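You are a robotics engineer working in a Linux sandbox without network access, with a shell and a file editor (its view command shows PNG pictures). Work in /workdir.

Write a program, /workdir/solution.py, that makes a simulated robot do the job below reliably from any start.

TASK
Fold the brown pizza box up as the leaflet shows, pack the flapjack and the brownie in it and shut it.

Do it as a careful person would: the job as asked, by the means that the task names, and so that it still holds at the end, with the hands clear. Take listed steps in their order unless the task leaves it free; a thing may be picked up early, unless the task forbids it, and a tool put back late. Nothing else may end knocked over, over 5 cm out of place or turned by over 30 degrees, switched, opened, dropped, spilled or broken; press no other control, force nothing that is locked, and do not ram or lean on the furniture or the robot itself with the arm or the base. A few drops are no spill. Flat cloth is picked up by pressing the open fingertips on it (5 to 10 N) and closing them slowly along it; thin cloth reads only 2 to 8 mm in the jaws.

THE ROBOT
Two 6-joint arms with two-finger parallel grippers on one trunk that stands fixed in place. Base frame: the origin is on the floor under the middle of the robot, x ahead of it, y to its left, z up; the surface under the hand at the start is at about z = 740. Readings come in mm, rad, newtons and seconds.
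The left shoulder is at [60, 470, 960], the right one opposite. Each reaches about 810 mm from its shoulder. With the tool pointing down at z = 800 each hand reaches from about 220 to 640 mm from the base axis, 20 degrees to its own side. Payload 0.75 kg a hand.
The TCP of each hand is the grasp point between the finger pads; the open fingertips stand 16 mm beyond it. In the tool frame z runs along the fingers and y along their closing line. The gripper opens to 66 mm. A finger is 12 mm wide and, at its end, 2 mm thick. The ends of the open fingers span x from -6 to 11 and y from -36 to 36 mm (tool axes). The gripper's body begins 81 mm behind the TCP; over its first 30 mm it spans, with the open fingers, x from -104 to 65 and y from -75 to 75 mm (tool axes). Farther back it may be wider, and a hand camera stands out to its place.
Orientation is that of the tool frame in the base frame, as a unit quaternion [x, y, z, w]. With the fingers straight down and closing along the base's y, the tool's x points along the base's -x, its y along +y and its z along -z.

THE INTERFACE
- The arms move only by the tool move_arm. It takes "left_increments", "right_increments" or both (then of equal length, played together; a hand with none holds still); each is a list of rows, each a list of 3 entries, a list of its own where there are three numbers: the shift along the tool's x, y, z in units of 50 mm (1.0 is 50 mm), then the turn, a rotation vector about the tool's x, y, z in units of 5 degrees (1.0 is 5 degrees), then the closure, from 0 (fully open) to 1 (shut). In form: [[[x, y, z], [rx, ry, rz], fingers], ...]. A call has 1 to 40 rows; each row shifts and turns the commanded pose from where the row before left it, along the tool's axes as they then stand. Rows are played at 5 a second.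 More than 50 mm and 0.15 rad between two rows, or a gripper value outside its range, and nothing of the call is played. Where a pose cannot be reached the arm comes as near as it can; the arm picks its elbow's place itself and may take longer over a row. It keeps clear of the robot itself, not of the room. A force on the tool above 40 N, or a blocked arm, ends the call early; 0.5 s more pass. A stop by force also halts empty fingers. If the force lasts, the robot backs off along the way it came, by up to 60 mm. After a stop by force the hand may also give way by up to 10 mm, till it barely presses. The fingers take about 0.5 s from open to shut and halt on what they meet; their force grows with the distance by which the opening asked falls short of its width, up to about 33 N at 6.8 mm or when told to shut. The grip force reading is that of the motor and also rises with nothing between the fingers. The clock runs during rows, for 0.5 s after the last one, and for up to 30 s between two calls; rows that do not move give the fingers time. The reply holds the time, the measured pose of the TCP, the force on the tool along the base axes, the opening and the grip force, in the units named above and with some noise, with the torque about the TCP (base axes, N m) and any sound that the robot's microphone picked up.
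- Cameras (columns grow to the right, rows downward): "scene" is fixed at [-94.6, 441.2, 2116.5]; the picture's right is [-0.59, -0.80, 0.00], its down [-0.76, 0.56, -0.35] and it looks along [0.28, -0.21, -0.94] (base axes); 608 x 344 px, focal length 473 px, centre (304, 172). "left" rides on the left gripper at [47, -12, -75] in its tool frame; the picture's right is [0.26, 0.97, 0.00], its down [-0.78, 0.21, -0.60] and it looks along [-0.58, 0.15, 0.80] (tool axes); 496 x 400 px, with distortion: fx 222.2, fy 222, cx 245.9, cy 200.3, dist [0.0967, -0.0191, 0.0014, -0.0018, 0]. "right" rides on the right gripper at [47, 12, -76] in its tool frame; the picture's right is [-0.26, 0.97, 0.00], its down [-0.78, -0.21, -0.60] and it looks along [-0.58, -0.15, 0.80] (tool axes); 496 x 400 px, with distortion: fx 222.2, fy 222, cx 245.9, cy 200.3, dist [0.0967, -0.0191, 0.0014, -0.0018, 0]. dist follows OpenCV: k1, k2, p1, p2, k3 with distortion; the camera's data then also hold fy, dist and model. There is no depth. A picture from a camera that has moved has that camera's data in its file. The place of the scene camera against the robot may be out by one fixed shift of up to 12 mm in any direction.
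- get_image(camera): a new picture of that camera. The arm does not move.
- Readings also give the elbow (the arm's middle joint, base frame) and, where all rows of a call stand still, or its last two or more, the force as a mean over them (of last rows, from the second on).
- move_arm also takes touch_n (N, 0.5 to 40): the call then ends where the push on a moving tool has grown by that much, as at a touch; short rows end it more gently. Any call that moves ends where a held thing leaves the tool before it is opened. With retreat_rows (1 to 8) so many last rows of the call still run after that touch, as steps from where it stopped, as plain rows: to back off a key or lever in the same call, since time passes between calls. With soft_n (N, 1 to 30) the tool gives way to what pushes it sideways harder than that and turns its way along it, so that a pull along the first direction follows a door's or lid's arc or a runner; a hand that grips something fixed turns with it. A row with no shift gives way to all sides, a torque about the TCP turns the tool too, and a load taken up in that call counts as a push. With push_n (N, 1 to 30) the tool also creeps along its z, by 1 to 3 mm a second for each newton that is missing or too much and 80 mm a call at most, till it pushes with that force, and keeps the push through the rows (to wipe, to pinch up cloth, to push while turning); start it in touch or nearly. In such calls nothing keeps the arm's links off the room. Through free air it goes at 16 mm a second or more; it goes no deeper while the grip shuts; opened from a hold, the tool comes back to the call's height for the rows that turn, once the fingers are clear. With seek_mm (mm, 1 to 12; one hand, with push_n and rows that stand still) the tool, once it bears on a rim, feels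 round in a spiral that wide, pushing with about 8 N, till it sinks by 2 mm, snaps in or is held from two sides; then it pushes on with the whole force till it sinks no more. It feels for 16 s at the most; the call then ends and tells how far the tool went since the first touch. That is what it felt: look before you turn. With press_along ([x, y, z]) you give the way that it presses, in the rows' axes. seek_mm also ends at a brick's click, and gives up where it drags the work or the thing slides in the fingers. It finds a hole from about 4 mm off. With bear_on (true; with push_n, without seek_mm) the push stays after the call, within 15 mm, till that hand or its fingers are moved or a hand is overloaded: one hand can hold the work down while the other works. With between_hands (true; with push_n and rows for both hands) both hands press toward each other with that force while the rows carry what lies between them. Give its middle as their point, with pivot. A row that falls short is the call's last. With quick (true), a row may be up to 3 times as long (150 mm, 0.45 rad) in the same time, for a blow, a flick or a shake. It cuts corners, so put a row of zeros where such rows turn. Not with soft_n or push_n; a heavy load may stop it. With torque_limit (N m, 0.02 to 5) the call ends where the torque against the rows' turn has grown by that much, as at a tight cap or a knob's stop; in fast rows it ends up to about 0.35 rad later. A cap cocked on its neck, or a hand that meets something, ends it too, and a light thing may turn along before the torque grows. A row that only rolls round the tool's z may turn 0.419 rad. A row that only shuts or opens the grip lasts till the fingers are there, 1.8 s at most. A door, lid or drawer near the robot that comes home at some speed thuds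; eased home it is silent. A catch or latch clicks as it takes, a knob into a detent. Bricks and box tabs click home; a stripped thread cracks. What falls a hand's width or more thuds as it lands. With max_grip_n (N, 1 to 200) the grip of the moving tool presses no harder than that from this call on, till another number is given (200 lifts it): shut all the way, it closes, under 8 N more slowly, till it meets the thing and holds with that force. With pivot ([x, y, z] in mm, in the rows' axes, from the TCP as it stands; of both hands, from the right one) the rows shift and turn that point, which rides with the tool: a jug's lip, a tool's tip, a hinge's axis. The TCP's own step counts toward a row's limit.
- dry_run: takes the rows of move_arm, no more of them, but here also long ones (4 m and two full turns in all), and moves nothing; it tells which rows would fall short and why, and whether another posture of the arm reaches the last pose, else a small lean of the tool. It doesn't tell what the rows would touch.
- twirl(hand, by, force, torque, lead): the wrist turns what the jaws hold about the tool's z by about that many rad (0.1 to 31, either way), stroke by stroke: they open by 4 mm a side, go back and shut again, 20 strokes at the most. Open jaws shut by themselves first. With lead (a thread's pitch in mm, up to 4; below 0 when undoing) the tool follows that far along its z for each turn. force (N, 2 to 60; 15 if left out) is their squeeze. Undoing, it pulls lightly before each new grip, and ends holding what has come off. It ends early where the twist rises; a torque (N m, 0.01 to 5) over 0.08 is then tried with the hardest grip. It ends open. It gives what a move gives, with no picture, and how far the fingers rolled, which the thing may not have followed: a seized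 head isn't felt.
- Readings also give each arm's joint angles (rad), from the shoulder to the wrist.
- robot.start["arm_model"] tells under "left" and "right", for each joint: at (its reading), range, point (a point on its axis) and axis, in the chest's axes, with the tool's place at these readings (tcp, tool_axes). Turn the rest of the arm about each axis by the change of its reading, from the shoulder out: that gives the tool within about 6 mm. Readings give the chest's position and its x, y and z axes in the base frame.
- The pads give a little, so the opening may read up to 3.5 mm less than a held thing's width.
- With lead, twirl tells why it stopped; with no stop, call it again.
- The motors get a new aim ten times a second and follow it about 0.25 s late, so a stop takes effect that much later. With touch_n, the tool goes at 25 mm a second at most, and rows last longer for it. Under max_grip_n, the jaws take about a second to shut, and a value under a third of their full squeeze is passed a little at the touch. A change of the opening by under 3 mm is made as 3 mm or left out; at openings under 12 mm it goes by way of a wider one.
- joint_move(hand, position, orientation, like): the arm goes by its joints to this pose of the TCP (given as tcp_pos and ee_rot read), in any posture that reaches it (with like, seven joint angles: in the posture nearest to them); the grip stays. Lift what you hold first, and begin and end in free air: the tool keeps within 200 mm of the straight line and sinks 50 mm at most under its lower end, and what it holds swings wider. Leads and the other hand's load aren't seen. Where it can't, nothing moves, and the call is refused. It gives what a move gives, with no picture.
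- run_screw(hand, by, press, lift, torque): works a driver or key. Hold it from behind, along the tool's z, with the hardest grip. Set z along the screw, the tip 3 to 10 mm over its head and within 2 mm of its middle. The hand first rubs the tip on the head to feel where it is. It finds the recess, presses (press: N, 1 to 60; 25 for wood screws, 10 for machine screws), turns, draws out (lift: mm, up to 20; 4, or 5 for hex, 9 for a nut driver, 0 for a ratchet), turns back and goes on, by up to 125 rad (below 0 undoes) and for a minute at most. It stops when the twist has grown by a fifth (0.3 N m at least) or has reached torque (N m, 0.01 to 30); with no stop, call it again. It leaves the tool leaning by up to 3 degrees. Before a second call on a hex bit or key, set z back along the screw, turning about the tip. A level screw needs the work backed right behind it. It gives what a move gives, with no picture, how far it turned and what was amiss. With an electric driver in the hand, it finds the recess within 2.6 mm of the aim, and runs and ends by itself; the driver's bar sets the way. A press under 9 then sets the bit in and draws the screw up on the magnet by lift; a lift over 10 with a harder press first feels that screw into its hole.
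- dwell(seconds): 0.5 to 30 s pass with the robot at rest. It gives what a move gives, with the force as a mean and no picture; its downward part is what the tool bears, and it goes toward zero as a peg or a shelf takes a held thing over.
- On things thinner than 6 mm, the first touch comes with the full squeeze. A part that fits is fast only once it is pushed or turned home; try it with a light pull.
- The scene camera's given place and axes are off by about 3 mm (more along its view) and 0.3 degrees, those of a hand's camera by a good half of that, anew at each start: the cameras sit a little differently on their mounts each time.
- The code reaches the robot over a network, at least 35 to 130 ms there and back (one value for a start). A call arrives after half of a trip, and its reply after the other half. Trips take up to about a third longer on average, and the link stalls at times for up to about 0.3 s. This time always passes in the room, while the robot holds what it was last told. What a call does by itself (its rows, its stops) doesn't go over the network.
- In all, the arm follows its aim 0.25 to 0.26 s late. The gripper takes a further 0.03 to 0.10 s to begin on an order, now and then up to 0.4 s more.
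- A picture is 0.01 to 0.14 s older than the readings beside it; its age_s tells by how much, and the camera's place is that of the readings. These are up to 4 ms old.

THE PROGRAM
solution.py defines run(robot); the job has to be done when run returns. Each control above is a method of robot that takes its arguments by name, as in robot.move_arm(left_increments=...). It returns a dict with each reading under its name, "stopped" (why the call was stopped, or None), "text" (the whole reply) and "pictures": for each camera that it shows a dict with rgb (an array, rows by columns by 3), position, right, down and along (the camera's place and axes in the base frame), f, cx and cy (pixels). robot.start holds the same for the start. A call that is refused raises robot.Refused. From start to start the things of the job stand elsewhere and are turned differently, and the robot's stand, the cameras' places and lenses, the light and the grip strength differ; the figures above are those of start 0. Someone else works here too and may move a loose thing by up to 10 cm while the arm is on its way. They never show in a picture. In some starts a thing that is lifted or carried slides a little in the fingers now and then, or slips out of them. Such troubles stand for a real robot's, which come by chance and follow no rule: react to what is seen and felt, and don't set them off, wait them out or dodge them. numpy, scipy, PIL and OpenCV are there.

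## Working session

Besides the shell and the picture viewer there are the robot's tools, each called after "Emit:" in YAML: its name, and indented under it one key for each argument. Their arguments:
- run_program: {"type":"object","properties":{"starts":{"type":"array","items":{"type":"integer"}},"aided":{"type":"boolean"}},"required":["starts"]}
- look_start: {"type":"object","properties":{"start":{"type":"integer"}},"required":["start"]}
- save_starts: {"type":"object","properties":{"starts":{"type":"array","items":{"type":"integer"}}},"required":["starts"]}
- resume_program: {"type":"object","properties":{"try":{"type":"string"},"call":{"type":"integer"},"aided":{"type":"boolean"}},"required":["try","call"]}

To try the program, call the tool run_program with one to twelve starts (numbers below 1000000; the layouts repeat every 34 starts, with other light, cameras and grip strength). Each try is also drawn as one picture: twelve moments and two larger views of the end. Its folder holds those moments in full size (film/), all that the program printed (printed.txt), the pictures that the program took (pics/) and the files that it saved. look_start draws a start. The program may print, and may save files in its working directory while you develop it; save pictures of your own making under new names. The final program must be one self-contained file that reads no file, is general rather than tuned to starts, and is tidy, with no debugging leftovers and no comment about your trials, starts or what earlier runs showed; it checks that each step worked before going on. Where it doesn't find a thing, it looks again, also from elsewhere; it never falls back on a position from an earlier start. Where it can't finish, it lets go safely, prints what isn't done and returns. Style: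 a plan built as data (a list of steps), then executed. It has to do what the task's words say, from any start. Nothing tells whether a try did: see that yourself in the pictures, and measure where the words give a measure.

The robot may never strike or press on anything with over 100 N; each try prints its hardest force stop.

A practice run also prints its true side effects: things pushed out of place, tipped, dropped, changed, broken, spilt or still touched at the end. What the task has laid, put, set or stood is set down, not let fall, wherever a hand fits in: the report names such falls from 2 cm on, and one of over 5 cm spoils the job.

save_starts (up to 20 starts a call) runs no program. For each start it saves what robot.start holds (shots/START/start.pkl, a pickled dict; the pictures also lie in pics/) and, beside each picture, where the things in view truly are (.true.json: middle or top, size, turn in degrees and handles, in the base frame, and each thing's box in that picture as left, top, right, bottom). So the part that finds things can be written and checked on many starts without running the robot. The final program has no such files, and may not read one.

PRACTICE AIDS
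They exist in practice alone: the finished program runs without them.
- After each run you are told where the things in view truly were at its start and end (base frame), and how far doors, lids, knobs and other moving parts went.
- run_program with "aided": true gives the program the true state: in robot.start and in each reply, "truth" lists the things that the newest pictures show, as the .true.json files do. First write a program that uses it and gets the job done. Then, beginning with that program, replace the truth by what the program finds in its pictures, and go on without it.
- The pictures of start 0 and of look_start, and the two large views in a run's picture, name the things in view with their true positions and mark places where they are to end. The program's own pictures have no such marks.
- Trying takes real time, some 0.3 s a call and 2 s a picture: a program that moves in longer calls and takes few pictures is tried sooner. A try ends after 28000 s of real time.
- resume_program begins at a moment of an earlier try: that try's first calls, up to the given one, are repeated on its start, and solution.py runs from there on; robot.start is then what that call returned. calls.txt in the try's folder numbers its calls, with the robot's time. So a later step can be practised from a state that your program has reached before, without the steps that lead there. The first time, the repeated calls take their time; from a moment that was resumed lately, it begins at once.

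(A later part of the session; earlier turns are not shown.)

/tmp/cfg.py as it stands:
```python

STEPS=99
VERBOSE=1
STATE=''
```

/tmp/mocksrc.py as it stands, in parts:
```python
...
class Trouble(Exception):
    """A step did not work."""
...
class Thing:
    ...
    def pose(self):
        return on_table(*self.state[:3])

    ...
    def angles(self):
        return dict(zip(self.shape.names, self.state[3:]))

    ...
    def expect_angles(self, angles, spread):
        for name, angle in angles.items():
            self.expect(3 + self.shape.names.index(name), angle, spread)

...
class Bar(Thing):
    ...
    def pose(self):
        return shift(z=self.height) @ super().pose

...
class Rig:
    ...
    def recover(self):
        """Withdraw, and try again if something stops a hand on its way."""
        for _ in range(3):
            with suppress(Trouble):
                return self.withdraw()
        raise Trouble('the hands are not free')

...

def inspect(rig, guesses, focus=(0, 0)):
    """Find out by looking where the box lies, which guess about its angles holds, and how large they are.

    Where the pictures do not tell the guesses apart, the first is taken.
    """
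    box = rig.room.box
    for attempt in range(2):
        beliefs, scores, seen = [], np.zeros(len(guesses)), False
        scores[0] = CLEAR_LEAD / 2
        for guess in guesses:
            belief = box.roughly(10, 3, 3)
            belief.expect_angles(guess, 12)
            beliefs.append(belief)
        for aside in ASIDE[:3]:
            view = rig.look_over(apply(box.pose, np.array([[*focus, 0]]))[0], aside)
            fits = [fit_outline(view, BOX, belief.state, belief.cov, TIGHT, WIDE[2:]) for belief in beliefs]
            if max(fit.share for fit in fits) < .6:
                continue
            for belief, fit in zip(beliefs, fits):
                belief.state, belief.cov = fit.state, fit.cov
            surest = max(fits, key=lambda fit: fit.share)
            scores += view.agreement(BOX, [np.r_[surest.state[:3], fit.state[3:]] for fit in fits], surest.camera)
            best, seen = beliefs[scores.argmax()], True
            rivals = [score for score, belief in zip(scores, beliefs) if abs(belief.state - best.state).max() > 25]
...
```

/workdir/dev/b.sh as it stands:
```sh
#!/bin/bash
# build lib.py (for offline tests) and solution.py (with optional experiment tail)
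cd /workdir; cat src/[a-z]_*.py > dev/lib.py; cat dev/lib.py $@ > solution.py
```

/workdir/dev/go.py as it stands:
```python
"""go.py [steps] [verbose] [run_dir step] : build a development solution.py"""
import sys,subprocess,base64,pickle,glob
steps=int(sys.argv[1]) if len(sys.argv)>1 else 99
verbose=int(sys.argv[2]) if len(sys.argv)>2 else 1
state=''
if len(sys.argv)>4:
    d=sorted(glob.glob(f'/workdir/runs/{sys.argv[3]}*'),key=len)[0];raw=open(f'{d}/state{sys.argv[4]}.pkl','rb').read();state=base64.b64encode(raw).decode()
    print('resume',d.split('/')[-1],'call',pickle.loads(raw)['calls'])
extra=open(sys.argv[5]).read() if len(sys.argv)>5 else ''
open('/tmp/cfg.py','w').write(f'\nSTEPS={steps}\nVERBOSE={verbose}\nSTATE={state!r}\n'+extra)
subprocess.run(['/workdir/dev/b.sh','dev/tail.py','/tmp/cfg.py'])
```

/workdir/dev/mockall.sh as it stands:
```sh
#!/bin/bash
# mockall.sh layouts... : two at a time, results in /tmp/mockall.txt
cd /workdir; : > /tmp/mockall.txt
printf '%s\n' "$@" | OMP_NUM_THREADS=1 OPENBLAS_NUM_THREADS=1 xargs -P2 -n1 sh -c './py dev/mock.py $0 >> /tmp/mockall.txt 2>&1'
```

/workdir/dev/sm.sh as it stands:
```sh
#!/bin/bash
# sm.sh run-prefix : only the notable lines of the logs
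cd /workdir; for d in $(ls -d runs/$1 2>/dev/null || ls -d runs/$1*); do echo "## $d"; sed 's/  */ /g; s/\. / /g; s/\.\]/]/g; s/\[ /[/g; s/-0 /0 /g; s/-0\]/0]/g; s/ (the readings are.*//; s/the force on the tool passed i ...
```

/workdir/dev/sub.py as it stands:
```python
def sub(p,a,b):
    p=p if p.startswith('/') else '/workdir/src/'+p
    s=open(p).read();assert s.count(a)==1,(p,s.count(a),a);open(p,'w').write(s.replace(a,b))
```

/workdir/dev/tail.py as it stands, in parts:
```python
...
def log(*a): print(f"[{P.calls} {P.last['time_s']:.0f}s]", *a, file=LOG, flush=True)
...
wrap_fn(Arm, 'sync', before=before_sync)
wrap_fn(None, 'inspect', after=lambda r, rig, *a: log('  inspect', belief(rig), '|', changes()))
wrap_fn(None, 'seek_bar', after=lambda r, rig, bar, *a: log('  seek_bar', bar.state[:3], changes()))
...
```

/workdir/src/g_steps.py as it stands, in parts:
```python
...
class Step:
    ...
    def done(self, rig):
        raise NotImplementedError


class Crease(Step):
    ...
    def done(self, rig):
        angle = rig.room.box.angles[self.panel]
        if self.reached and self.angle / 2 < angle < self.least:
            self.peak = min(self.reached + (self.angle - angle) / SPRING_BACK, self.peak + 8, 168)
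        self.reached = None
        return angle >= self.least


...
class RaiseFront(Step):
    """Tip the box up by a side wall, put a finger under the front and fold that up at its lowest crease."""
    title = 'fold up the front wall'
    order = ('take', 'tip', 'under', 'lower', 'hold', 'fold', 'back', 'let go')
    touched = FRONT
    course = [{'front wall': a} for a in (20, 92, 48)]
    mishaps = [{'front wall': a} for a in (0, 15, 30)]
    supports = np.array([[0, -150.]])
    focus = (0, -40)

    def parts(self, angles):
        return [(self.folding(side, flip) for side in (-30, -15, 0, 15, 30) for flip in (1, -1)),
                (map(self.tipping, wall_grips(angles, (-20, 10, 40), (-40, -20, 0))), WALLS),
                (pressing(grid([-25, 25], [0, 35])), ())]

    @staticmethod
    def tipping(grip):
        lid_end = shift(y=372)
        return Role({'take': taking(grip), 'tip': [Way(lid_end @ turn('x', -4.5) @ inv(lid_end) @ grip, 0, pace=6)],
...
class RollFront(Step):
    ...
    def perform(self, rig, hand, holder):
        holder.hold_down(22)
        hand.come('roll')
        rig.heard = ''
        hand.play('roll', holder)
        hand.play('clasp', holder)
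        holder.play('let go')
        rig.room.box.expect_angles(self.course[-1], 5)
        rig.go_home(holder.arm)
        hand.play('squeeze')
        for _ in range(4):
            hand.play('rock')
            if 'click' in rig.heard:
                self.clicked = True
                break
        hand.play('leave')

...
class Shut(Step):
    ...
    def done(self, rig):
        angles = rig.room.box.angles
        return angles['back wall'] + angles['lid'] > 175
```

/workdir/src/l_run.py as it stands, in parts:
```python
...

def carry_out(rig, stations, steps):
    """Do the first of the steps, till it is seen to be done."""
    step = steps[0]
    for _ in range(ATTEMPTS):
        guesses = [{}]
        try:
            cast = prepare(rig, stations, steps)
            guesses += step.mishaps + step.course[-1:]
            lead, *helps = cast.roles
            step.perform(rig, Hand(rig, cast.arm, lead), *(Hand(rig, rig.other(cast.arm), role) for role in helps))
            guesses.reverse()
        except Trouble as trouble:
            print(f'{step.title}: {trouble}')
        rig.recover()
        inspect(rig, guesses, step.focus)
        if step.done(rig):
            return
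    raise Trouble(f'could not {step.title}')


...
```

```bash
cd /workdir; cat > /tmp/t.py <<'E'
from sub import sub
sub('i_look.py','def inspect(rig, guesses, focus=(0, 0)):','def inspect(rig, guesses, focus=(0, 0), beside=(0, 0)):')
sub('i_look.py','''[[*focus, 0]]))[0], aside)
            fits''','''[[*focus, 0]]))[0], np.add(beside, aside))
            fits''')
sub('g_steps.py','''        angles = rig.room.box.angles
        return angles['back wall'] + angles['lid'] > 175
''','''        """Only a slanting view shows whether the lid is all the way down."""
        box = rig.room.box
        if box.angles['back wall'] + box.angles['lid'] > 160:
            box.expect_angles(self.course[-1], 3)
            inspect(rig, [{'lid': 88}], beside=260 * box.pose[:2, 1])
        return box.angles['back wall'] + box.angles['lid'] > 173
''')
sub('g_steps.py','''    focus = (0, -40)
    clicked = False
''','''    focus = (0, -40)
''')
sub('g_steps.py','''                self.clicked = True
''','')
sub('l_run.py','''        rig.recover()
        inspect(rig, guesses, step.focus)
        if step.done(rig):
            return
''','''        if seen_done(rig, step, guesses):
            return
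''')
sub('l_run.py','''def carry_out(''','''def seen_done(rig, step, guesses):
    """Take the hands away and look whether the step has worked."""
    for _ in range(2):
        rig.recover()
        try:
            inspect(rig, guesses, step.focus)
            return step.done(rig)
        except Trouble as trouble:
            print(f'{step.title}: {trouble}')
    raise Trouble('the box cannot be made out')


def carry_out(''')
E
./py /tmp/t.py; python3 dev/go.py 99 1; cp solution.py /tmp/mocksrc.py; SRC=/tmp/mocksrc.py timeout 580 dev/mockall.sh 16 17 18 19 20 22 24 26; grep -v "^[a-z]" /tmp/mockall.txt
```

```text
16 FAIL cpu 140 robot 1059s calls 381 slide 5 park 2 nudge 0 TROUBLE 0
     ost recent call last):
  File "<string>", line 110, in run
  File "<string>", line 2386, in carry_out
  File "<string>", line 2367, in seen_done
  File "<string>", line 1715, in done
  File "<string>", line 58, in g
TypeError: <lambda>() got an unexpected keyword argument 'beside'

[381 1059s] end 

17 FAIL cpu 144 robot 1080s calls 386 slide 6 park 2 nudge 1 TROUBLE 0
     ost recent call last):
  File "<string>", line 110, in run
  File "<string>", line 2386, in carry_out
  File "<string>", line 2367, in seen_done
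  File "<string>", line 1715, in done
  File "<string>", line 58, in g
TypeError: <lambda>() got an unexpected keyword argument 'beside'

[386 1080s] end 

18 FAIL cpu 103 robot 1091s calls 401 slide 6 park 3 nudge 0 TROUBLE 0
     ost recent call last):
  File "<string>", line 110, in run
  File "<string>", line 2386, in carry_out
  File "<string>", line 2367, in seen_done
  File "<string>", line 1715, in done
  File "<string>", line 58, in g
TypeError: <lambda>() got an unexpected keyword argument 'beside'

[401 1091s] end 

19 FAIL cpu 105 robot 1048s calls 387 slide 6 park 2 nudge 0 TROUBLE 0
     ost recent call last):
  File "<string>", line 110, in run
  File "<string>", line 2386, in carry_out
  File "<string>", line 2367, in seen_done
  File "<string>", line 1715, in done
  File "<string>", line 58, in g
TypeError: <lambda>() got an unexpected keyword argument 'beside'

[387 1048s] end 

22 FAIL cpu 105 robot 1053s calls 380 slide 6 park 1 nudge 1 TROUBLE 0
     ost recent call last):
  File "<string>", line 110, in run
  File "<string>", line 2386, in carry_out
  File "<string>", line 2367, in seen_done
  File "<string>", line 1715, in done
  File "<string>", line 58, in g
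TypeError: <lambda>() got an unexpected keyword argument 'beside'

[380 1053s] end 

20 FAIL cpu 128 robot 1023s calls 370 slide 5 park 1 nudge 1 TROUBLE 0
     ost recent call last):
  File "<string>", line 110, in run
  File "<string>", line 2386, in carry_out
  File "<string>", line 2367, in seen_done
  File "<string>", line 1715, in done
  File "<string>", line 58, in g
TypeError: <lambda>() got an unexpected keyword argument 'beside'

[370 1023s] end 

24 FAIL cpu 141 robot 1018s calls 368 slide 5 park 1 nudge 0 TROUBLE 0
     ost recent call last):
  File "<string>", line 110, in run
  File "<string>", line 2386, in carry_out
  File "<string>", line 2367, in seen_done
  File "<string>", line 1715, in done
  File "<string>", line 58, in g
TypeError: <lambda>() got an unexpected keyword argument 'beside'

[368 1018s] end 

26 FAIL cpu 149 robot 1020s calls 370 slide 4 park 2 nudge 0 TROUBLE 0
     ost recent call last):
  File "<string>", line 110, in run
  File "<string>", line 2386, in carry_out
  File "<string>", line 2367, in seen_done
  File "<string>", line 1715, in done
  File "<string>", line 58, in g
TypeError: <lambda>() got an unexpected keyword argument 'beside'

[370 1020s] end 
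```

```bash
cd /workdir; sed -i "s/wrap_fn(None, 'inspect', after=lambda r, rig, \*a:/wrap_fn(None, 'inspect', after=lambda r, rig, *a, **k:/" dev/tail.py; python3 dev/go.py 99 1; grep -c "rig, \*a, \*\*k: log('  inspect'" solution.py
```

```text
1
```

Emit:
run_program:
  starts: [40,41,42,44,45,47,48,49]
  aided: true

```text
start 40: the program ran to its end; ended at 1199 s after 411 calls; force stops 0; side effects: none; picture: runs/070_start40/film.png
truly, at the start (base frame, mm): brown pizza box middle [395.0, 107.0, 741.0], turned 17.0 degrees; flapjack middle [262.0, -291.0, 748.0], turned -142.0 degrees; brown pizza box inside top [394.0, 109.0, 743.0], turned 17.0 degrees; brownie middle [516.0, -238.0, 748.0], turned -152.0 degrees; brown pizza box left side middle [285.0, 74.0, 741.0], turned to 0.0 degrees (shut 90.0, open 0.0); brown pizza box left front ear middle [319.0, -38.0, 741.0], turned to -0.0 degrees (shut 90.0, open 0.0); brown pizza box front wall middle [430.0, -8.0, 741.0], turned to -0.0 degrees (shut 90.0, open 0.0); brown pizza box wall top middle [439.0, -38.0, 741.0], turned to -0.0 degrees (shut 90.0, open 0.0); brown pizza box inner wall middle [448.0, -68.0, 741.0], turned to -0.0 degrees (shut 90.0, open 0.0); brown pizza box left back ear middle [251.0, 187.0, 741.0], turned to 0.0 degrees (shut 90.0, open 0.0); brown pizza box back wall middle [360.0, 223.0, 741.0], turned to -0.0 degrees (shut 90.0, open 0.0); brown pizza box right side middle [505.0, 141.0, 741.0], turned to -0.0 degrees (shut 90.0, open 0.0); brown pizza box right front ear middle [539.0, 28.0, 741.0], turned to -0.0 degrees (shut 90.0, open 0.0); brown pizza box right back ear middle [471.0, 253.0, 741.0], turned to 0.0 degrees (shut 90.0,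 open 0.0); brown pizza box lid middle [327.0, 333.0, 741.0], turned to 0.0 degrees (shut 90.0, open 0.0); brown pizza box left lid wing middle [226.0, 306.0, 741.0], turned to 0.0 degrees (shut 90.0, open 0.0)
truly, at the end (base frame, mm): 
truly, parts that move: brown pizza box left side turns from 90 (shut) to 0 (open) degrees: 0 at the start, 0 to 158.1 on the way, 89.8 at the end; brown pizza box left front ear turns from 90 (shut) to 0 (open) degrees: -0 at the start, -68.9 to 151 on the way, 89.6 at the end; brown pizza box front wall turns from 90 (shut) to 0 (open) degrees: -0 at the start, -1.7 to 90.5 on the way, 89.6 at the end; brown pizza box wall top turns from 90 (shut) to 0 (open) degrees: -0 at the start, -0 to 98.5 on the way, 81.2 at the end; brown pizza box inner wall turns from 90 (shut) to 0 (open) degrees: -0 at the start, -0 to 100.5 on the way, 98 at the end; brown pizza box left back ear turns from 90 (shut) to 0 (open) degrees: 0 at the start, -68.9 to 144.6 on the way, 89.5 at the end; brown pizza box back wall turns from 90 (shut) to 0 (open) degrees: -0 at the start, -0.8 to 90.4 on the way, 87.9 at the end; brown pizza box right side turns from 90 (shut) to 0 (open) degrees: -0 at the start, -0 to 159 on the way, 90.8 at the end

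start 41: the program ran to its end; ended at 1337 s after 488 calls; force stops 0; side effects: none; picture: runs/070_start41/film.png
truly, at the start (base frame, mm): brown pizza box middle [288.0, 333.0, 741.0], turned 76.0 degrees; flapjack middle [506.0, -31.0, 748.0], turned -117.0 degrees; brown pizza box inside top [286.0, 333.0, 743.0], turned 76.0 degrees; brownie middle [658.0, 119.0, 748.0], turned -101.0 degrees; brown pizza box left front ear middle [374.0, 193.0, 741.0], turned to -0.0 degrees (shut 90.0, open 0.0); brown pizza box left side middle [260.0, 221.0, 741.0], turned to 0.0 degrees (shut 90.0, open 0.0); brown pizza box right side middle [315.0, 445.0, 741.0], turned to -0.0 degrees (shut 90.0, open 0.0); brown pizza box right back ear middle [201.0, 473.0, 741.0], turned to 0.0 degrees (shut 90.0, open 0.0); brown pizza box back wall middle [171.0, 362.0, 741.0], turned to -0.0 degrees (shut 90.0, open 0.0); brown pizza box right front ear middle [430.0, 416.0, 741.0], turned to -0.0 degrees (shut 90.0, open 0.0); brown pizza box front wall middle [404.0, 304.0, 741.0], turned to -0.0 degrees (shut 90.0, open 0.0); brown pizza box wall top middle [435.0, 296.0, 741.0], turned to -0.0 degrees (shut 90.0, open 0.0); brown pizza box left back ear middle [146.0, 250.0, 741.0], turned to 0.0 degrees (shut 90.0, open 0.0); leaflet middle [513.0, 585.0, 873.0], turned -45.0 degrees; brown pizza box inner wall middle [466.0, 289.0, 741.0], turned to -0.0 degrees (shut 90.0, open 0.0)
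truly, at the end (base frame, mm): leaflet middle [513.0, 585.0, 873.0], turned -45.0 degrees
truly, parts that move: brown pizza box left front ear turns from 90 (shut) to 0 (open) degrees: -0 at the start, -55.1 to 151.5 on the way, 89.6 at the end; brown pizza box left side turns from 90 (shut) to 0 (open) degrees: 0 at the start, 0 to 153.9 on the way, 90.5 at the end; brown pizza box right side turns from 90 (shut) to 0 (open) degrees: -0 at the start, -0 to 158.8 on the way, 90.3 at the end; brown pizza box right back ear turns from 90 (shut) to 0 (open) degrees: 0 at the start, -71 to 150.8 on the way, 89.5 at the end; brown pizza box back wall turns from 90 (shut) to 0 (open) degrees: -0 at the start, -1.1 to 90.4 on the way, 87.8 at the end; brown pizza box right front ear turns from 90 (shut) to 0 (open) degrees: -0 at the start, -71 to 148.8 on the way, 89.6 at the end; brown pizza box front wall turns from 90 (shut) to 0 (open) degrees: -0 at the start, -1.3 to 90.4 on the way, 89.6 at the end; brown pizza box wall top turns from 90 (shut) to 0 (open) degrees: -0 at the start, -0.2 to 98.1 on the way, 80.2 at the end
fold up the right wall: stopped in row 4 (left hand): the held thing left the tool; the commanded pose is now the measured one

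start 42: the program ran to its end; ended at 1419 s after 526 calls; force stops 0; side effects: none; picture: runs/070_start42/film.png
truly, at the start (base frame, mm): brown pizza box middle [283.0, 240.0, 741.0], turned 59.0 degrees; flapjack middle [451.0, -115.0, 748.0], turned 170.0 degrees; brownie middle [641.0, 103.0, 748.0], turned 41.0 degrees; leaflet middle [506.0, 478.0, 873.0], turned -44.0 degrees; brown pizza box left front ear middle [324.0, 80.0, 741.0], turned to -0.0 degrees (shut 90.0, open 0.0); brown pizza box right side middle [343.0, 338.0, 741.0], turned to -0.0 degrees (shut 90.0, open 0.0); brown pizza box right back ear middle [242.0, 399.0, 741.0], turned to 0.0 degrees (shut 90.0, open 0.0); brown pizza box right front ear middle [443.0, 277.0, 741.0], turned to -0.0 degrees (shut 90.0, open 0.0); brown pizza box inner wall middle [440.0, 144.0, 741.0], turned to -0.0 degrees (shut 90.0, open 0.0); brown pizza box wall top middle [413.0, 161.0, 741.0], turned to -0.0 degrees (shut 90.0, open 0.0); brown pizza box left side middle [223.0, 141.0, 741.0], turned to 0.0 degrees (shut 90.0, open 0.0); brown pizza box front wall middle [386.0, 177.0, 741.0], turned to -0.0 degrees (shut 90.0, open 0.0); brown pizza box back wall middle [180.0, 302.0, 741.0], turned to -0.0 degrees (shut 90.0, open 0.0)
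truly, at the end (base frame, mm): leaflet middle [506.0, 478.0, 873.0], turned -44.0 degrees
truly, parts that move: brown pizza box left front ear turns from 90 (shut) to 0 (open) degrees: -0 at the start, -51.9 to 151.6 on the way, 89.6 at the end; brown pizza box right side turns from 90 (shut) to 0 (open) degrees: -0 at the start, -0 to 154.8 on the way, 90.1 at the end; brown pizza box right back ear turns from 90 (shut) to 0 (open) degrees: 0 at the start, -58.3 to 150.1 on the way, 89.5 at the end; brown pizza box right front ear turns from 90 (shut) to 0 (open) degrees: -0 at the start, -58.3 to 149.8 on the way, 89.6 at the end; brown pizza box inner wall turns from 90 (shut) to 0 (open) degrees: -0 at the start, -0 to 100.8 on the way, 98.5 at the end; brown pizza box wall top turns from 90 (shut) to 0 (open) degrees: -0 at the start, -0.1 to 98.4 on the way, 80.7 at the end; brown pizza box left side turns from 90 (shut) to 0 (open) degrees: 0 at the start, 0 to 153 on the way, 90.7 at the end; brown pizza box front wall turns from 90 (shut) to 0 (open) degrees: -0 at the start, -0.8 to 90.5 on the way, 89.6 at the end
fold up the right wall: a thing is not where it was
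fold up the right wing: the finger slipped off the edge

start 44: the program ran to its end; ended at 1269 s after 450 calls; force stops 0; side effects: none; picture: runs/070_start44/film.png
truly, at the start (base frame, mm): brown pizza box middle [293.0, 221.0, 741.0], turned 60.0 degrees; flapjack middle [467.0, -126.0, 748.0], turned 70.0 degrees; brown pizza box inside top [292.0, 222.0, 743.0], turned 60.0 degrees; brownie middle [560.0, 26.0, 748.0], turned 89.0 degrees; brown pizza box front wall middle [397.0, 161.0, 741.0], turned to -0.0 degrees (shut 90.0, open 0.0); brown pizza box right side middle [350.0, 321.0, 741.0], turned to -0.0 degrees (shut 90.0, open 0.0); brown pizza box right front ear middle [452.0, 262.0, 741.0], turned to -0.0 degrees (shut 90.0, open 0.0); brown pizza box wall top middle [425.0, 145.0, 741.0], turned to -0.0 degrees (shut 90.0, open 0.0); brown pizza box left front ear middle [338.0, 63.0, 741.0], turned to -0.0 degrees (shut 90.0, open 0.0); brown pizza box inner wall middle [452.0, 129.0, 741.0], turned to -0.0 degrees (shut 90.0, open 0.0); brown pizza box left side middle [236.0, 121.0, 741.0], turned to 0.0 degrees (shut 90.0, open 0.0); brown pizza box back wall middle [189.0, 281.0, 741.0], turned to -0.0 degrees (shut 90.0, open 0.0); brown pizza box right back ear middle [248.0, 379.0, 741.0], turned to 0.0 degrees (shut 90.0, open 0.0); leaflet middle [429.0, 518.0, 873.0], turned -45.0 degrees; brown pizza box lid middle [89.0, 338.0, 741.0], turned to 0.0 degrees (shut 90.0, open 0.0); brown pizza box right lid wing middle [138.0, 430.0, 741.0], turned to 0.0 degrees (shut 90.0, open 0.0)
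truly, at the end (base frame, mm): leaflet middle [429.0, 518.0, 873.0], turned -45.0 degrees
truly, parts that move: brown pizza box front wall turns from 90 (shut) to 0 (open) degrees: -0 at the start, -1 to 90.5 on the way, 89.6 at the end; brown pizza box right side turns from 90 (shut) to 0 (open) degrees: -0 at the start, -0 to 153.1 on the way, 89.5 at the end; brown pizza box right front ear turns from 90 (shut) to 0 (open) degrees: -0 at the start, -52.4 to 151.7 on the way, 89.6 at the end; brown pizza box wall top turns from 90 (shut) to 0 (open) degrees: -0 at the start, -0.2 to 98.3 on the way, 80.6 at the end; brown pizza box left front ear turns from 90 (shut) to 0 (open) degrees: -0 at the start, -75.8 to 152.7 on the way, 89.6 at the end; brown pizza box inner wall turns from 90 (shut) to 0 (open) degrees: -0 at the start, -0 to 100 on the way, 98.6 at the end; brown pizza box left side turns from 90 (shut) to 0 (open) degrees: 0 at the start, 0 to 160.2 on the way, 91.3 at the end; brown pizza box back wall turns from 90 (shut) to 0 (open) degrees: -0 at the start, -0.8 to 90.4 on the way, 87.9 at the end

start 45: the program ran to its end; ended at 1498 s after 538 calls; force stops 0; side effects: none; picture: runs/070_start45/film.png
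truly, at the start (base frame, mm): brown pizza box middle [351.0, 260.0, 741.0], turned 69.0 degrees; flapjack middle [589.0, -71.0, 748.0], turned 7.0 degrees; brown pizza box inside top [349.0, 261.0, 743.0], turned 69.0 degrees; brownie middle [598.0, 106.0, 748.0], turned -87.0 degrees; brown pizza box right side middle [392.0, 367.0, 741.0], turned to -0.0 degrees (shut 90.0, open 0.0); leaflet middle [492.0, 557.0, 873.0], turned -47.0 degrees; brown pizza box right front ear middle [502.0, 325.0, 741.0], turned to -0.0 degrees (shut 90.0, open 0.0); brown pizza box front wall middle [463.0, 217.0, 741.0], turned to -0.0 degrees (shut 90.0, open 0.0); brown pizza box wall top middle [493.0, 205.0, 741.0], turned to -0.0 degrees (shut 90.0, open 0.0); brown pizza box right back ear middle [283.0, 410.0, 741.0], turned to 0.0 degrees (shut 90.0, open 0.0); brown pizza box inner wall middle [522.0, 194.0, 741.0], turned to -0.0 degrees (shut 90.0, open 0.0); brown pizza box back wall middle [239.0, 303.0, 741.0], turned to -0.0 degrees (shut 90.0, open 0.0); brown pizza box left side middle [309.0, 153.0, 741.0], turned to 0.0 degrees (shut 90.0, open 0.0); brown pizza box left front ear middle [419.0, 110.0, 741.0], turned to -0.0 degrees (shut 90.0, open 0.0); brown pizza box left back ear middle [200.0, 195.0, 741.0], turned to 0.0 degrees (shut 90.0, open 0.0); brown pizza box right lid wing middle [166.0, 444.0, 741.0], turned to 0.0 degrees (shut 90.0, open 0.0)
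truly, at the end (base frame, mm): leaflet middle [492.0, 557.0, 873.0], turned -47.0 degrees
truly, parts that move: brown pizza box right side turns from 90 (shut) to 0 (open) degrees: -0 at the start, -0 to 157.8 on the way, 90 at the end; brown pizza box right front ear turns from 90 (shut) to 0 (open) degrees: -0 at the start, -67.9 to 152.6 on the way, 89.6 at the end; brown pizza box front wall turns from 90 (shut) to 0 (open) degrees: -0 at the start, -0.3 to 90.5 on the way, 89.6 at the end; brown pizza box wall top turns from 90 (shut) to 0 (open) degrees: -0 at the start, -0.2 to 98.2 on the way, 81.5 at the end; brown pizza box right back ear turns from 90 (shut) to 0 (open) degrees: 0 at the start, -67.9 to 149.3 on the way, 89.5 at the end; brown pizza box inner wall turns from 90 (shut) to 0 (open) degrees: -0 at the start, -0 to 100.1 on the way, 97.7 at the end; brown pizza box back wall turns from 90 (shut) to 0 (open) degrees: -0 at the start, -0.9 to 90.4 on the way, 87.8 at the end; brown pizza box left side turns from 90 (shut) to 0 (open) degrees: 0 at the start, 0 to 160.6 on the way, 90.4 at the end
fold up the right wall: a thing is not where it was
fold up the left wall: the finger slipped off the edge
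fold up the left wall: the finger slipped off the edge

start 47: the program ran to its end; ended at 601 s after 229 calls; force stops 0; side effects: none; picture: runs/070_start47/film.png
truly, at the start (base frame, mm): brown pizza box middle [356.0, 283.0, 741.0], turned 70.0 degrees; flapjack middle [552.0, -57.0, 748.0], turned 36.0 degrees; brown pizza box inside top [355.0, 283.0, 743.0], turned 70.0 degrees; brownie middle [621.0, 117.0, 748.0], turned 0.0 degrees; leaflet middle [512.0, 528.0, 873.0], turned -42.0 degrees; brown pizza box right side middle [396.0, 391.0, 741.0], turned to -0.0 degrees (shut 90.0, open 0.0); brown pizza box right back ear middle [285.0, 431.0, 741.0], turned to 0.0 degrees (shut 90.0, open 0.0); brown pizza box right front ear middle [506.0, 351.0, 741.0], turned to -0.0 degrees (shut 90.0, open 0.0); brown pizza box back wall middle [243.0, 324.0, 741.0], turned to -0.0 degrees (shut 90.0, open 0.0); brown pizza box left front ear middle [428.0, 134.0, 741.0], turned to -0.0 degrees (shut 90.0, open 0.0); brown pizza box front wall middle [469.0, 242.0, 741.0], turned to -0.0 degrees (shut 90.0, open 0.0); brown pizza box left side middle [317.0, 174.0, 741.0], turned to 0.0 degrees (shut 90.0, open 0.0); brown pizza box wall top middle [499.0, 231.0, 741.0], turned to -0.0 degrees (shut 90.0, open 0.0); brown pizza box right lid wing middle [168.0, 462.0, 741.0], turned to 0.0 degrees (shut 90.0, open 0.0); brown pizza box inner wall middle [529.0, 220.0, 741.0], turned to -0.0 degrees (shut 90.0, open 0.0); brown pizza box lid middle [135.0, 363.0, 741.0], turned to 0.0 degrees (shut 90.0, open 0.0)
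truly, at the end (base frame, mm): brown pizza box middle [479.0, 51.0, 742.0], turned 142.0 degrees; flapjack middle [258.0, 745.0, 748.0], turned 29.0 degrees; brown pizza box inside top [478.0, 50.0, 743.0], turned 142.0 degrees; brownie middle [199.0, 889.0, 748.0], turned 59.0 degrees; leaflet middle [512.0, 528.0, 873.0], turned -42.0 degrees
truly, parts that move: brown pizza box right side turns from 90 (shut) to 0 (open) degrees: -0 at the start, -0 to 158.1 on the way, 92.3 at the end; brown pizza box right back ear turns from 90 (shut) to 0 (open) degrees: 0 at the start, -69 to 0.1 on the way, -37.2 at the end; brown pizza box right front ear turns from 90 (shut) to 0 (open) degrees: -0 at the start, -69 to -0 on the way, -37.2 at the end; brown pizza box back wall turns from 90 (shut) to 0 (open) degrees: -0 at the start, -0.7 to 0.2 on the way, 0.2 at the end; brown pizza box left front ear turns from 90 (shut) to 0 (open) degrees: -0 at the start, -0 to 0.4 on the way, 0.3 at the end; brown pizza box front wall turns from 90 (shut) to 0 (open) degrees: -0 at the start, -0 to 0.4 on the way, 0.1 at the end; brown pizza box left side turns from 90 (shut) to 0 (open) degrees: 0 at the start, 0 to 0.3 on the way, 0 at the end; brown pizza box wall top turns from 90 (shut) to 0 (open) degrees: -0 at the start, -0 to -0 on the way, 0 at the end
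fold up the right wall: a thing is not where it was
fold up the left wall: the finger slipped off the edge
fold up the left wall: the finger slipped off the edge
fold up the left wall: the finger slipped off the edge
fold up the left wall: the finger slipped off the edge

start 48: the program ran to its end; ended at 1291 s after 467 calls; force stops 0; side effects: none; picture: runs/070_start48/film.png
truly, at the start (base frame, mm): brown pizza box middle [433.0, 253.0, 741.0], turned 27.0 degrees; flapjack middle [319.0, -83.0, 748.0], turned 93.0 degrees; brown pizza box inside top [432.0, 255.0, 743.0], turned 27.0 degrees; brownie middle [489.0, -136.0, 748.0], turned -51.0 degrees; brown pizza box back wall middle [378.0, 360.0, 741.0], turned to -0.0 degrees (shut 90.0, open 0.0); brown pizza box left side middle [331.0, 201.0, 741.0], turned to 0.0 degrees (shut 90.0, open 0.0); brown pizza box left back ear middle [277.0, 306.0, 741.0], turned to 0.0 degrees (shut 90.0, open 0.0); brown pizza box right side middle [536.0, 306.0, 741.0], turned to -0.0 degrees (shut 90.0, open 0.0); brown pizza box right back ear middle [482.0, 410.0, 741.0], turned to 0.0 degrees (shut 90.0, open 0.0); brown pizza box front wall middle [488.0, 146.0, 741.0], turned to -0.0 degrees (shut 90.0, open 0.0); brown pizza box lid middle [326.0, 463.0, 741.0], turned to 0.0 degrees (shut 90.0, open 0.0); brown pizza box left front ear middle [384.0, 96.0, 741.0], turned to -0.0 degrees (shut 90.0, open 0.0); brown pizza box wall top middle [502.0, 118.0, 741.0], turned to -0.0 degrees (shut 90.0, open 0.0); brown pizza box right front ear middle [589.0, 201.0, 741.0], turned to -0.0 degrees (shut 90.0, open 0.0); brown pizza box left lid wing middle [232.0, 418.0, 741.0],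 turned to 0.0 degrees (shut 90.0, open 0.0); brown pizza box right lid wing middle [418.0, 513.0, 741.0], turned to 0.0 degrees (shut 90.0, open 0.0)
truly, at the end (base frame, mm): 
truly, parts that move: brown pizza box back wall turns from 90 (shut) to 0 (open) degrees: -0 at the start, -0.7 to 90.4 on the way, 87.9 at the end; brown pizza box left side turns from 90 (shut) to 0 (open) degrees: 0 at the start, 0 to 154.2 on the way, 91 at the end; brown pizza box left back ear turns from 90 (shut) to 0 (open) degrees: 0 at the start, -56.3 to 150.8 on the way, 89.5 at the end; brown pizza box right side turns from 90 (shut) to 0 (open) degrees: -0 at the start, -0 to 160.1 on the way, 90.6 at the end; brown pizza box right back ear turns from 90 (shut) to 0 (open) degrees: 0 at the start, -75.2 to 151.3 on the way, 89.5 at the end; brown pizza box front wall turns from 90 (shut) to 0 (open) degrees: -0 at the start, -0.7 to 90.5 on the way, 89.6 at the end; brown pizza box lid turns from 90 (shut) to 0 (open) degrees: 0 at the start, -1.2 to 94.3 on the way, 94.3 at the end; brown pizza box left front ear turns from 90 (shut) to 0 (open) degrees: -0 at the start, -56.4 to 150.4 on the way, 89.6 at the end

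start 49: the program ran to its end; ended at 1043 s after 350 calls; force stops 0; side effects: none; picture: runs/070_start49/film.png
truly, at the start (base frame, mm): brown pizza box middle [369.0, 173.0, 741.0], turned 46.0 degrees; flapjack middle [570.0, -89.0, 748.0], turned -129.0 degrees; brown pizza box inside top [368.0, 175.0, 743.0], turned 46.0 degrees; brownie middle [635.0, 138.0, 748.0], turned -120.0 degrees; brown pizza box left front ear middle [374.0, 9.0, 741.0], turned to -0.0 degrees (shut 90.0, open 0.0); brown pizza box left side middle [289.0, 91.0, 741.0], turned to 0.0 degrees (shut 90.0, open 0.0); brown pizza box wall top middle [479.0, 68.0, 741.0], turned to -0.0 degrees (shut 90.0, open 0.0); brown pizza box back wall middle [283.0, 257.0, 741.0], turned to -0.0 degrees (shut 90.0, open 0.0); brown pizza box front wall middle [456.0, 90.0, 741.0], turned to -0.0 degrees (shut 90.0, open 0.0); brown pizza box inner wall middle [501.0, 46.0, 741.0], turned to -0.0 degrees (shut 90.0, open 0.0); brown pizza box right back ear middle [364.0, 338.0, 741.0], turned to 0.0 degrees (shut 90.0, open 0.0); brown pizza box right side middle [449.0, 256.0, 741.0], turned to -0.0 degrees (shut 90.0, open 0.0); brown pizza box left back ear middle [205.0, 172.0, 741.0], turned to 0.0 degrees (shut 90.0, open 0.0); brown pizza box lid middle [200.0, 337.0, 741.0], turned to 0.0 degrees (shut 90.0, open 0.0); leaflet middle [497.0, 470.0, 873.0], turned -41.0 degrees; brown pizza box right lid wing middle [270.0, 414.0, 741.0], turned to 0.0 degrees (shut 90.0, open 0.0)
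truly, at the end (base frame, mm): brown pizza box middle [470.0, -21.0, 742.0], turned 30.0 degrees; flapjack middle [276.0, 744.0, 748.0], turned -120.0 degrees; brown pizza box inside top [470.0, -20.0, 743.0], turned 30.0 degrees; brownie middle [635.0, 138.0, 748.0], turned -120.0 degrees; leaflet middle [497.0, 470.0, 873.0], turned -41.0 degrees
truly, parts that move: brown pizza box left front ear turns from 90 (shut) to 0 (open) degrees: -0 at the start, -31.7 to 150 on the way, 88.5 at the end; brown pizza box left side turns from 90 (shut) to 0 (open) degrees: 0 at the start, 0 to 147.8 on the way, 87.1 at the end; brown pizza box wall top turns from 90 (shut) to 0 (open) degrees: -0 at the start, -0.2 to 98.3 on the way, 46 at the end; brown pizza box back wall turns from 90 (shut) to 0 (open) degrees: -0 at the start, -0.9 to 5.4 on the way, -0 at the end; brown pizza box front wall turns from 90 (shut) to 0 (open) degrees: -0 at the start, -1.2 to 90.5 on the way, 14.9 at the end; brown pizza box inner wall turns from 90 (shut) to 0 (open) degrees: -0 at the start, -0 to 101.5 on the way, 54.9 at the end; brown pizza box right back ear turns from 90 (shut) to 0 (open) degrees: 0 at the start, -71.2 to 152.2 on the way, 89.4 at the end; brown pizza box right side turns from 90 (shut) to 0 (open) degrees: -0 at the start, -0 to 158.8 on the way, 91.3 at the end
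```

```bash
cd /workdir; W=130 dev/sm.sh 070_start 14 | grep -v -E "held thing left.*measured one$|roll the inner"
```

```text
## runs/070_start40
[382 1116s] == 14 shut the lid
[410 1199s] ALL DONE
[410 1199s] inspect err [6 2 0] WT:63/81 BW:91/88 LID:88/94 | 
slides 5 parks 1
## runs/070_start41
[31 76s] == 0 fold up the right wall
[57 178s] TROUBLE in lay_bar: stopped in row 4 (left hand): the held thing left the tool; the commanded pose is now the measured o
[458 1253s] == 14 shut the lid
[487 1337s] ALL DONE
[487 1337s] inspect err [-2 0 -1] RS:94/90 WT:60/80 | 
slides 8 parks 2
## runs/070_start42
[31 92s] == 0 fold up the right wall
[64 188s] TROUBLE in confirm: a thing is not where it was 
[293 818s] == 8 fold up the right wing
[315 868s] TROUBLE in perform: the finger slipped off the edge 
[496 1336s] == 14 shut the lid
[525 1419s] ALL DONE
[525 1419s] inspect err [-2 0 1] RS:94/90 FW:96/90 WT:57/81 IW:102/98 LID:91/94 lw:92/95 | 
slides 9 parks 3
## runs/070_start44
[421 1185s] == 14 shut the lid
[449 1269s] ALL DONE
[449 1269s] inspect err [-4 1 0] FW:95/90 WT:61/81 LID:89/93 | 
slides 5 parks 3
## runs/070_start45
[33 102s] == 0 fold up the right wall
[37 146s] nudge to [555 -65 -29] fx=556 fy=-69 fyaw=-13
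[58 185s] TROUBLE in confirm: a thing is not where it was fx=525 fy=-26
[133 353s] == 1 fold up the left wall
[155 409s] TROUBLE in perform: the finger slipped off the edge 
[175 461s] TROUBLE in perform: the finger slipped off the edge 
[509 1415s] == 14 shut the lid
[537 1498s] ALL DONE
[537 1498s] inspect err [-10 -3 0] FW:94/90 WT:59/82 IW:101/98 LID:90/93 | 
slides 7 parks 3
## runs/070_start47
[33 100s] == 0 fold up the right wall
[38 145s] nudge to [508 -1 36] fx=519 fy=-4 fyaw=33
[61 198s] TROUBLE in confirm: a thing is not where it was 
[73 230s] nudge to [592 104 36] bx=586 by=109 byaw=23
[129 373s] == 1 fold up the left wall
[152 426s] TROUBLE in perform: the finger slipped off the edge 
[172 472s] TROUBLE in perform: the finger slipped off the edge 
[193 518s] TROUBLE in perform: the finger slipped off the edge 
[217 572s] TROUBLE in perform: the finger slipped off the edge 
 raise Trouble(f'could not {step.title}')
<run_path>.Trouble: could not fold up the left wall
[228 601s] inspect err [-5 -3 1] rf:-32/-37 | 
slides 2 parks 2
## runs/070_start48
[31 82s] == 0 fold up the right wall
[96 241s] seek_box
[438 1203s] == 14 shut the lid
[466 1290s] ALL DONE
[466 1290s] inspect err [4 5 1] RS:93/91 WT:65/81 BW:92/88 LID:87/94 | 
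slides 5 parks 3
## runs/070_start49
[32 91s] == 0 fold up the right wall
[36 134s] nudge to [566 -123 86] fx=554 fy=-123 fyaw=-107
 raise Trouble(f'could not {step.title}')
[349 1043s] inspect err [4 -7 -1] rb:92/89 FW:21/15 WT:51/46 IW:44/55 | 
slides 3 parks 2
```

```bash
cd /workdir; C='s/  */ /g; s/\. / /g; s/\.\]/]/g; s/\[ /[/g; s/-0 /0 /g; s/-0\]/0]/g'; sed -n '/== 1 /,/== 2 /p' runs/070_start49/log.txt | sed "$C" | grep -v confirm | cut -c1-150; echo ...; sed -n '/== 6 /,$p' runs/070_start49/log.txt | sed "$C" | grep -v -E "confirm|hold|held|let go" | cut -c1-170 | head -64
```

```text
[100 291s] == 1 fold up the left wall
[100 291s] slide [372 166 46] -> [460 0 22]
[103 298s] l take lag[1 0 -3] F[-1 -1 -2] w2 
[106 304s] l leave lag[3 -3 -2] F[1 0 -1] w30 x=447 y=33 yaw=25
[106 304s] slid to [448 22 25] 
[110 315s] inspect err [3 -7 0] | 
[110 315s] cast right spare 4 at [450 26 25]
[113 324s] l hold lag[0 0 0] F[-3 9 19] w0 y=31
[114 325s] held F[-6 6 25] load[0 0 -17] x=449
[118 331s] r touch lag[4 1 2] F[-10 -10 19] w66 
[119 334s] r push lag[4 2 0] F[-23 -3 5] w66 x=451
[120 336s] r flick lag[-12 3 -17] F[-22 -4 7] w66 H[3 -1 0] [9 3 21] LS=30
[120 336s] finger [30 56] F[-19 -13 7] 
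[121 338s] r reach lag[3 2 -3] F[-2 0 1] w66 LS=9
[122 344s] r bend lag[2 2 4] F[-11 -5 11] w23 LS=145 lb=-21 lf=-21 x=457 y=37 yaw=22
[122 344s] finger [149 49] F[-8 -9 11] 
[123 345s] finger [151 49] F[-6 -5 11] LS=147 lb=-28 lf=-28
[124 353s] finger [152 49] F[-6 -4 10] lb=-32 lf=-32
[125 355s] r back lag[5 0 -2] F[-1 1 -2] w44 LS=87 lb=-14 lf=-14
[126 357s] l let go lag[1 0 -1] F[1 0 -2] w0 x=454
[134 381s] inspect err [2 -5 -1] | 
[134 381s] == 2 fold in the right front ear
...
[240 695s] == 6 fold up the front wall
[240 695s] cast right spare 13 at [445 5 27]
[246 707s] l take lag[0 0 -1] F[0 -1 8] w2 x=447
[247 708s] l tip lag[1 3 -2] F[2 -4 -2] w2 RS=88 y=16 tilt=5
[248 712s] r under lag[0 -4 0] F[3 -2 -2] w66 
[249 715s] l lower lag[3 1 2] F[0 0 -1] w44 RS=91 FW=4 WT=3 IW=3 BW=2 x=452 tilt=3
[255 732s] r fold lag[4 -13 3] F[-3 -2 0] w66 FW=82 y=16
[257 738s] r back lag[0 -5 3] F[0 0 -1] w66 FW=43 WT=1 IW=1
[263 756s] inspect err [3 -6 0] rb:93/90 rf:95/89 lf:92/89 | 
[263 756s] == 7 roll the inner wall over and lock it
[263 756s] cast right spare 4 at [453 11 27]
[270 774s] r roll lag[4 3 2] F[-3 0 5] w66 H[0 -3 3] [-3 10 22] LS=90 lf=90 FW=90 WT=98 IW=40
[272 777s] r clasp lag[5 -4 0] F[2 -1 -3] w29 IW=53 x=454 y=12
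[275 785s] r squeeze lag[9 6 19] F[-4 -4 9] w23 rf=92 lf=92 WT=94 IW=66 BW=5 x=454 y=18 tilt=5
[276 789s] r rock lag[5 4 12] F[-3 -1 5] w10 rf=90 lf=90 WT=79 IW=102 BW=2 x=452 tilt=2
[277 794s] r rock lag[6 4 12] F[-3 -1 4] w10 
[278 798s] r rock lag[5 5 13] F[-4 -1 4] w9 
[279 803s] r rock lag[6 5 12] F[-4 -3 4] w10 
[280 806s] r leave lag[7 2 16] F[-1 0 -1] w66 LS=88 lf=88 FW=52 WT=54 IW=61 BW=0 y=15 tilt=0
[284 818s] inspect err [3 -6 -1] rb:93/90 | 
[284 818s] cast right spare 4 at [455 9 28]
[290 841s] r roll lag[-1 -23 -5] F[-6 -6 2] w66 H[0 -3 3] [0 4 19] lf=83 FW=6 WT=73 IW=63 y=11
[291 842s] r clasp lag[0 -3 2] F[-3 -2 1] w29 rf=100 lf=99 FW=20 WT=81 IW=82
[294 855s] r squeeze lag[-6 0 -6] F[-4 0 1] w0 rf=89 lf=89 FW=22 WT=57 IW=65 x=451 y=15
[295 860s] r rock lag[-5 0 -7] F[-4 -1 1] w0 WT=54 IW=62 x=456 y=8
[296 864s] r rock lag[-6 1 -8] F[-4 -2 0] w0 
[297 869s] r rock lag[-4 0 -8] F[-4 -1 1] w0 y=6
[298 873s] r rock lag[-4 1 -9] F[-4 -2 1] w0 
[299 876s] r leave lag[-1 0 2] F[-1 0 -1] w66 WT=47 IW=56 x=460 y=-3
[309 903s] inspect err [3 -8 -1] rb:92/89 FW:49/22 WT:40/47 IW:36/56 | 
[309 903s] cast right spare 4 at [463 -11 29]
[316 926s] r roll lag[-2 -1 -7] F[-5 -1 2] w66 H[-1 -6 3] [-1 5 20] FW=1 WT=81 IW=88 x=464 y=-9
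[317 927s] r clasp lag[1 3 -2] F[-4 -2 0] w29 FW=16 WT=57 IW=65
[320 940s] r squeeze lag[-3 3 -10] F[-4 -1 1] w0 
[321 944s] r rock lag[-4 4 -9] F[-4 -2 0] w0 WT=54
[322 949s] r rock lag[-2 4 -9] F[0 -1 0] w0 IW=62
[323 953s] r rock lag[-3 4 -10] F[-5 -2 0] w0 
[324 958s] r rock lag[-3 3 -9] F[-4 -2 1] w0 
[325 961s] r leave lag[1 3 0] F[0 0 -1] w66 WT=47 IW=56 x=464 y=-12
[329 973s] inspect err [4 -7 -1] rb:92/89 FW:22/16 WT:53/47 IW:44/56 | 
[329 973s] cast right spare 4 at [468 -19 29]
[336 996s] r roll lag[-2 -4 -3] F[-5 -2 2] w66 H[-1 -5 3] [0 2 19] rf=87 FW=2 WT=76 IW=82 x=469 y=-17
[337 998s] r clasp lag[1 0 3] F[-4 -1 1] w29 rf=96 lf=96 FW=18 IW=85
[340 1010s] r squeeze lag[-5 2 -5] F[-3 -1 1] w0 rf=89 lf=89 WT=57 IW=65
[341 1014s] r rock lag[-3 3 -7] F[-3 -1 1] w0 FW=15 WT=55
[342 1019s] r rock lag[-4 3 -6] F[-4 -1 0] w0 y=-16
[343 1024s] r rock lag[-3 3 -7] F[-3 -1 0] w0 IW=63
[344 1028s] r rock lag[-4 3 -6] F[-5 0 0] w0 
[345 1031s] r leave lag[2 2 2] F[0 0 -1] w66 WT=46 IW=55 x=470 y=-21
[349 1043s] inspect err [4 -7 -1] rb:92/89 FW:21/15 WT:51/46 IW:44/55 | 
FAILED Traceback (most recent call last):
 File "solution.py", line 2516, in run
 carry_out(rig, stations, plan); plan.pop(0)
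 ~~~~~~~~~^^^^^^^^^^^^^^^^^^^^^
 File "solution.py", line 2388, in carry_out
 raise Trouble(f'could not {step.title}')
<run_path>.Trouble: could not roll the inner wall over and lock it

[350 1043s] end 
```

```bash
cd /workdir; C='s/  */ /g; s/\. / /g; s/\.\]/]/g; s/\[ /[/g; s/-0 /0 /g; s/-0\]/0]/g'; for s in 47 45; do echo "## $s"; sed -n '/== 1 /,/== 2 /p' runs/070_start$s/log.txt | sed "$C" | grep -E "cast|confirm|touch|push|flick|finger|inspect" | cut -c1-150 | head -34; done; echo "## 42";  sed -n '/== 8 /,/== 9 /p' runs/070_start42/log.txt | sed "$C" | grep -E "cast|touch|push|flick" | cut -c1-150
```

```text
## 47
[131 377s] l confirm err [-4 -4 1] rb:-30/-37 rf:-30/-37 
[139 402s] inspect err [-5 -3 1] rb:-30/-37 rf:-30/-37 | 
[139 402s] cast right spare 8 at [462 57 143]
[142 409s] l confirm err [-7 1 1] rb:-30/-37 rf:-30/-37 
[149 419s] r confirm err [0 1 1] rb:-30/-37 rf:-30/-37 
[150 422s] r touch lag[-6 -1 0] F[4 13 12] w65 
[151 424s] r push lag[4 -2 0] F[-12 -2 -1] w66 
[152 426s] r flick lag[68 7 -30] F[-2 -6 -2] w66 H[-3 -1 0] [8 0 24] x=469 y=59
[152 426s] finger [162 33] F[5 3 -2] 
[152 426s] TROUBLE in perform: the finger slipped off the edge 
[160 448s] inspect err [-4 -3 1] LS:-3/0 rb:-30/-37 rf:-30/-37 | 
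[160 448s] cast right spare 8 at [465 55 143]
[163 455s] l confirm err [-8 1 1] LS:-3/0 rb:-30/-37 rf:-30/-37 
[169 464s] r confirm err [0 1 1] LS:-3/0 rb:-30/-37 rf:-30/-37 
[170 467s] r touch lag[-3 1 0] F[2 10 10] w66 
[171 469s] r push lag[4 0 0] F[-13 -6 -1] w66 
[172 472s] r flick lag[72 8 -28] F[-1 -5 -2] w66 H[-2 0 0] [8 -1 23] x=472 y=57
[172 472s] finger [160 37] F[4 3 -2] 
[172 472s] TROUBLE in perform: the finger slipped off the edge 
[180 494s] inspect err [-5 -4 1] LS:-3/0 rb:-30/-37 rf:-30/-37 | 
[180 494s] cast right spare 8 at [467 53 142]
[183 501s] l confirm err [-7 0 1] LS:-3/0 rb:-30/-37 rf:-30/-37 
[190 511s] r confirm err [0 1 1] LS:-3/0 rb:-30/-37 rf:-30/-37 
[191 514s] r touch lag[-6 0 0] F[3 14 11] w65 
[192 516s] r push lag[4 -1 0] F[-11 -6 -1] w66 
[193 518s] r flick lag[67 8 -31] F[0 -4 -1] w66 H[-4 -3 0] [10 0 22] x=475 y=54
[193 518s] finger [162 32] F[2 3 -1] 
[193 518s] TROUBLE in perform: the finger slipped off the edge 
[204 547s] inspect err [-5 -3 1] rf:-31/-37 | 
[204 547s] cast right spare 7 at [471 50 142]
[207 554s] l confirm err [-8 0 1] rf:-31/-37 
[214 565s] r confirm err [0 1 0] rf:-31/-37 
[215 567s] r touch lag[-7 -1 0] F[4 13 15] w65 
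[216 570s] r push lag[4 -2 0] F[-11 -6 0] w66 
## 45
[135 356s] l confirm err [-10 -1 1] rb:-30/-37 
[143 382s] inspect err [-12 -1 1] rb:-30/-37 | 
[143 382s] cast right spare 6 at [418 90 150]
[145 391s] l confirm err [-12 -2 0] rb:-30/-37 
[152 402s] r confirm err [-10 2 0] rb:-30/-37 
[153 405s] r touch lag[-1 -3 -1] F[2 9 12] w65 
[154 407s] r push lag[0 -3 1] F[-10 -1 -2] w66 
[155 409s] r flick lag[68 4 -32] F[-1 -5 -2] w66 H[1 2 0] [11 -1 27] 
[155 409s] finger [165 33] F[3 4 -2] 
[155 409s] TROUBLE in perform: the finger slipped off the edge 
[163 433s] inspect err [-11 -1 0] rb:-30/-37 | 
[163 433s] cast right spare 6 at [419 89 150]
[165 442s] l confirm err [-12 -3 0] rb:-30/-37 
[172 453s] r confirm err [-10 2 0] rb:-30/-37 
[173 456s] r touch lag[0 1 0] F[0 5 8] w66 
[174 458s] r push lag[0 3 1] F[-12 -3 -1] w66 
[175 461s] r flick lag[77 8 -29] F[-1 -5 -2] w66 H[0 2 0] [9 -1 27] LS=8
[175 461s] finger [164 42] F[3 4 -2] 
[175 461s] TROUBLE in perform: the finger slipped off the edge 
[183 484s] inspect err [-11 0 0] rb:-30/-37 lf:3/0 | y=89
[183 484s] cast right spare 6 at [420 89 150]
[185 493s] l confirm err [-12 -2 0] rb:-30/-37 lf:3/0 
[191 504s] r confirm err [-11 -1 0] rb:-30/-37 lf:3/0 
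[192 507s] r touch lag[-4 -1 -1] F[3 9 9] w66 
[193 509s] r push lag[2 -2 1] F[-11 2 1] w66 
[194 512s] r flick lag[30 2 -17] F[-7 -5 1] w66 H[3 2 0] [10 -1 24] LS=84
[194 512s] finger [77 26] F[8 1 1] 
[196 520s] finger [136 38] F[3 -1 9] 
[197 521s] finger [139 38] F[4 -4 9] LS=140 lf=-11
[198 522s] finger [141 38] F[6 0 10] LS=142 lf=-16
[199 524s] finger [143 37] F[8 1 11] lf=-20
[200 524s] finger [145 37] F[9 3 12] LS=146 lf=-25
[201 526s] finger [147 38] F[8 0 14] LS=148 lf=-30
[202 526s] finger [150 37] F[11 2 15] LS=150 lf=-39
## 42
[303 846s] cast left spare 16 at [596 -51 57]
[313 864s] l touch lag[0 2 2] F[1 4 14] w66 
[314 866s] l push lag[-1 0 1] F[12 3 0] w66 
[315 868s] l flick lag[-52 10 -6] F[0 1 -1] w66 H[-1 0 0] [-5 1 26] rw=12
[329 899s] cast left spare 16 at [596 -52 57]
[340 917s] l touch lag[0 2 2] F[0 5 15] w66 
[341 919s] l push lag[-4 2 0] F[13 2 2] w66 
[342 922s] l flick lag[-23 5 -10] F[6 -1 -4] w66 H[0 -2 0] [-8 0 30] rw=82
```

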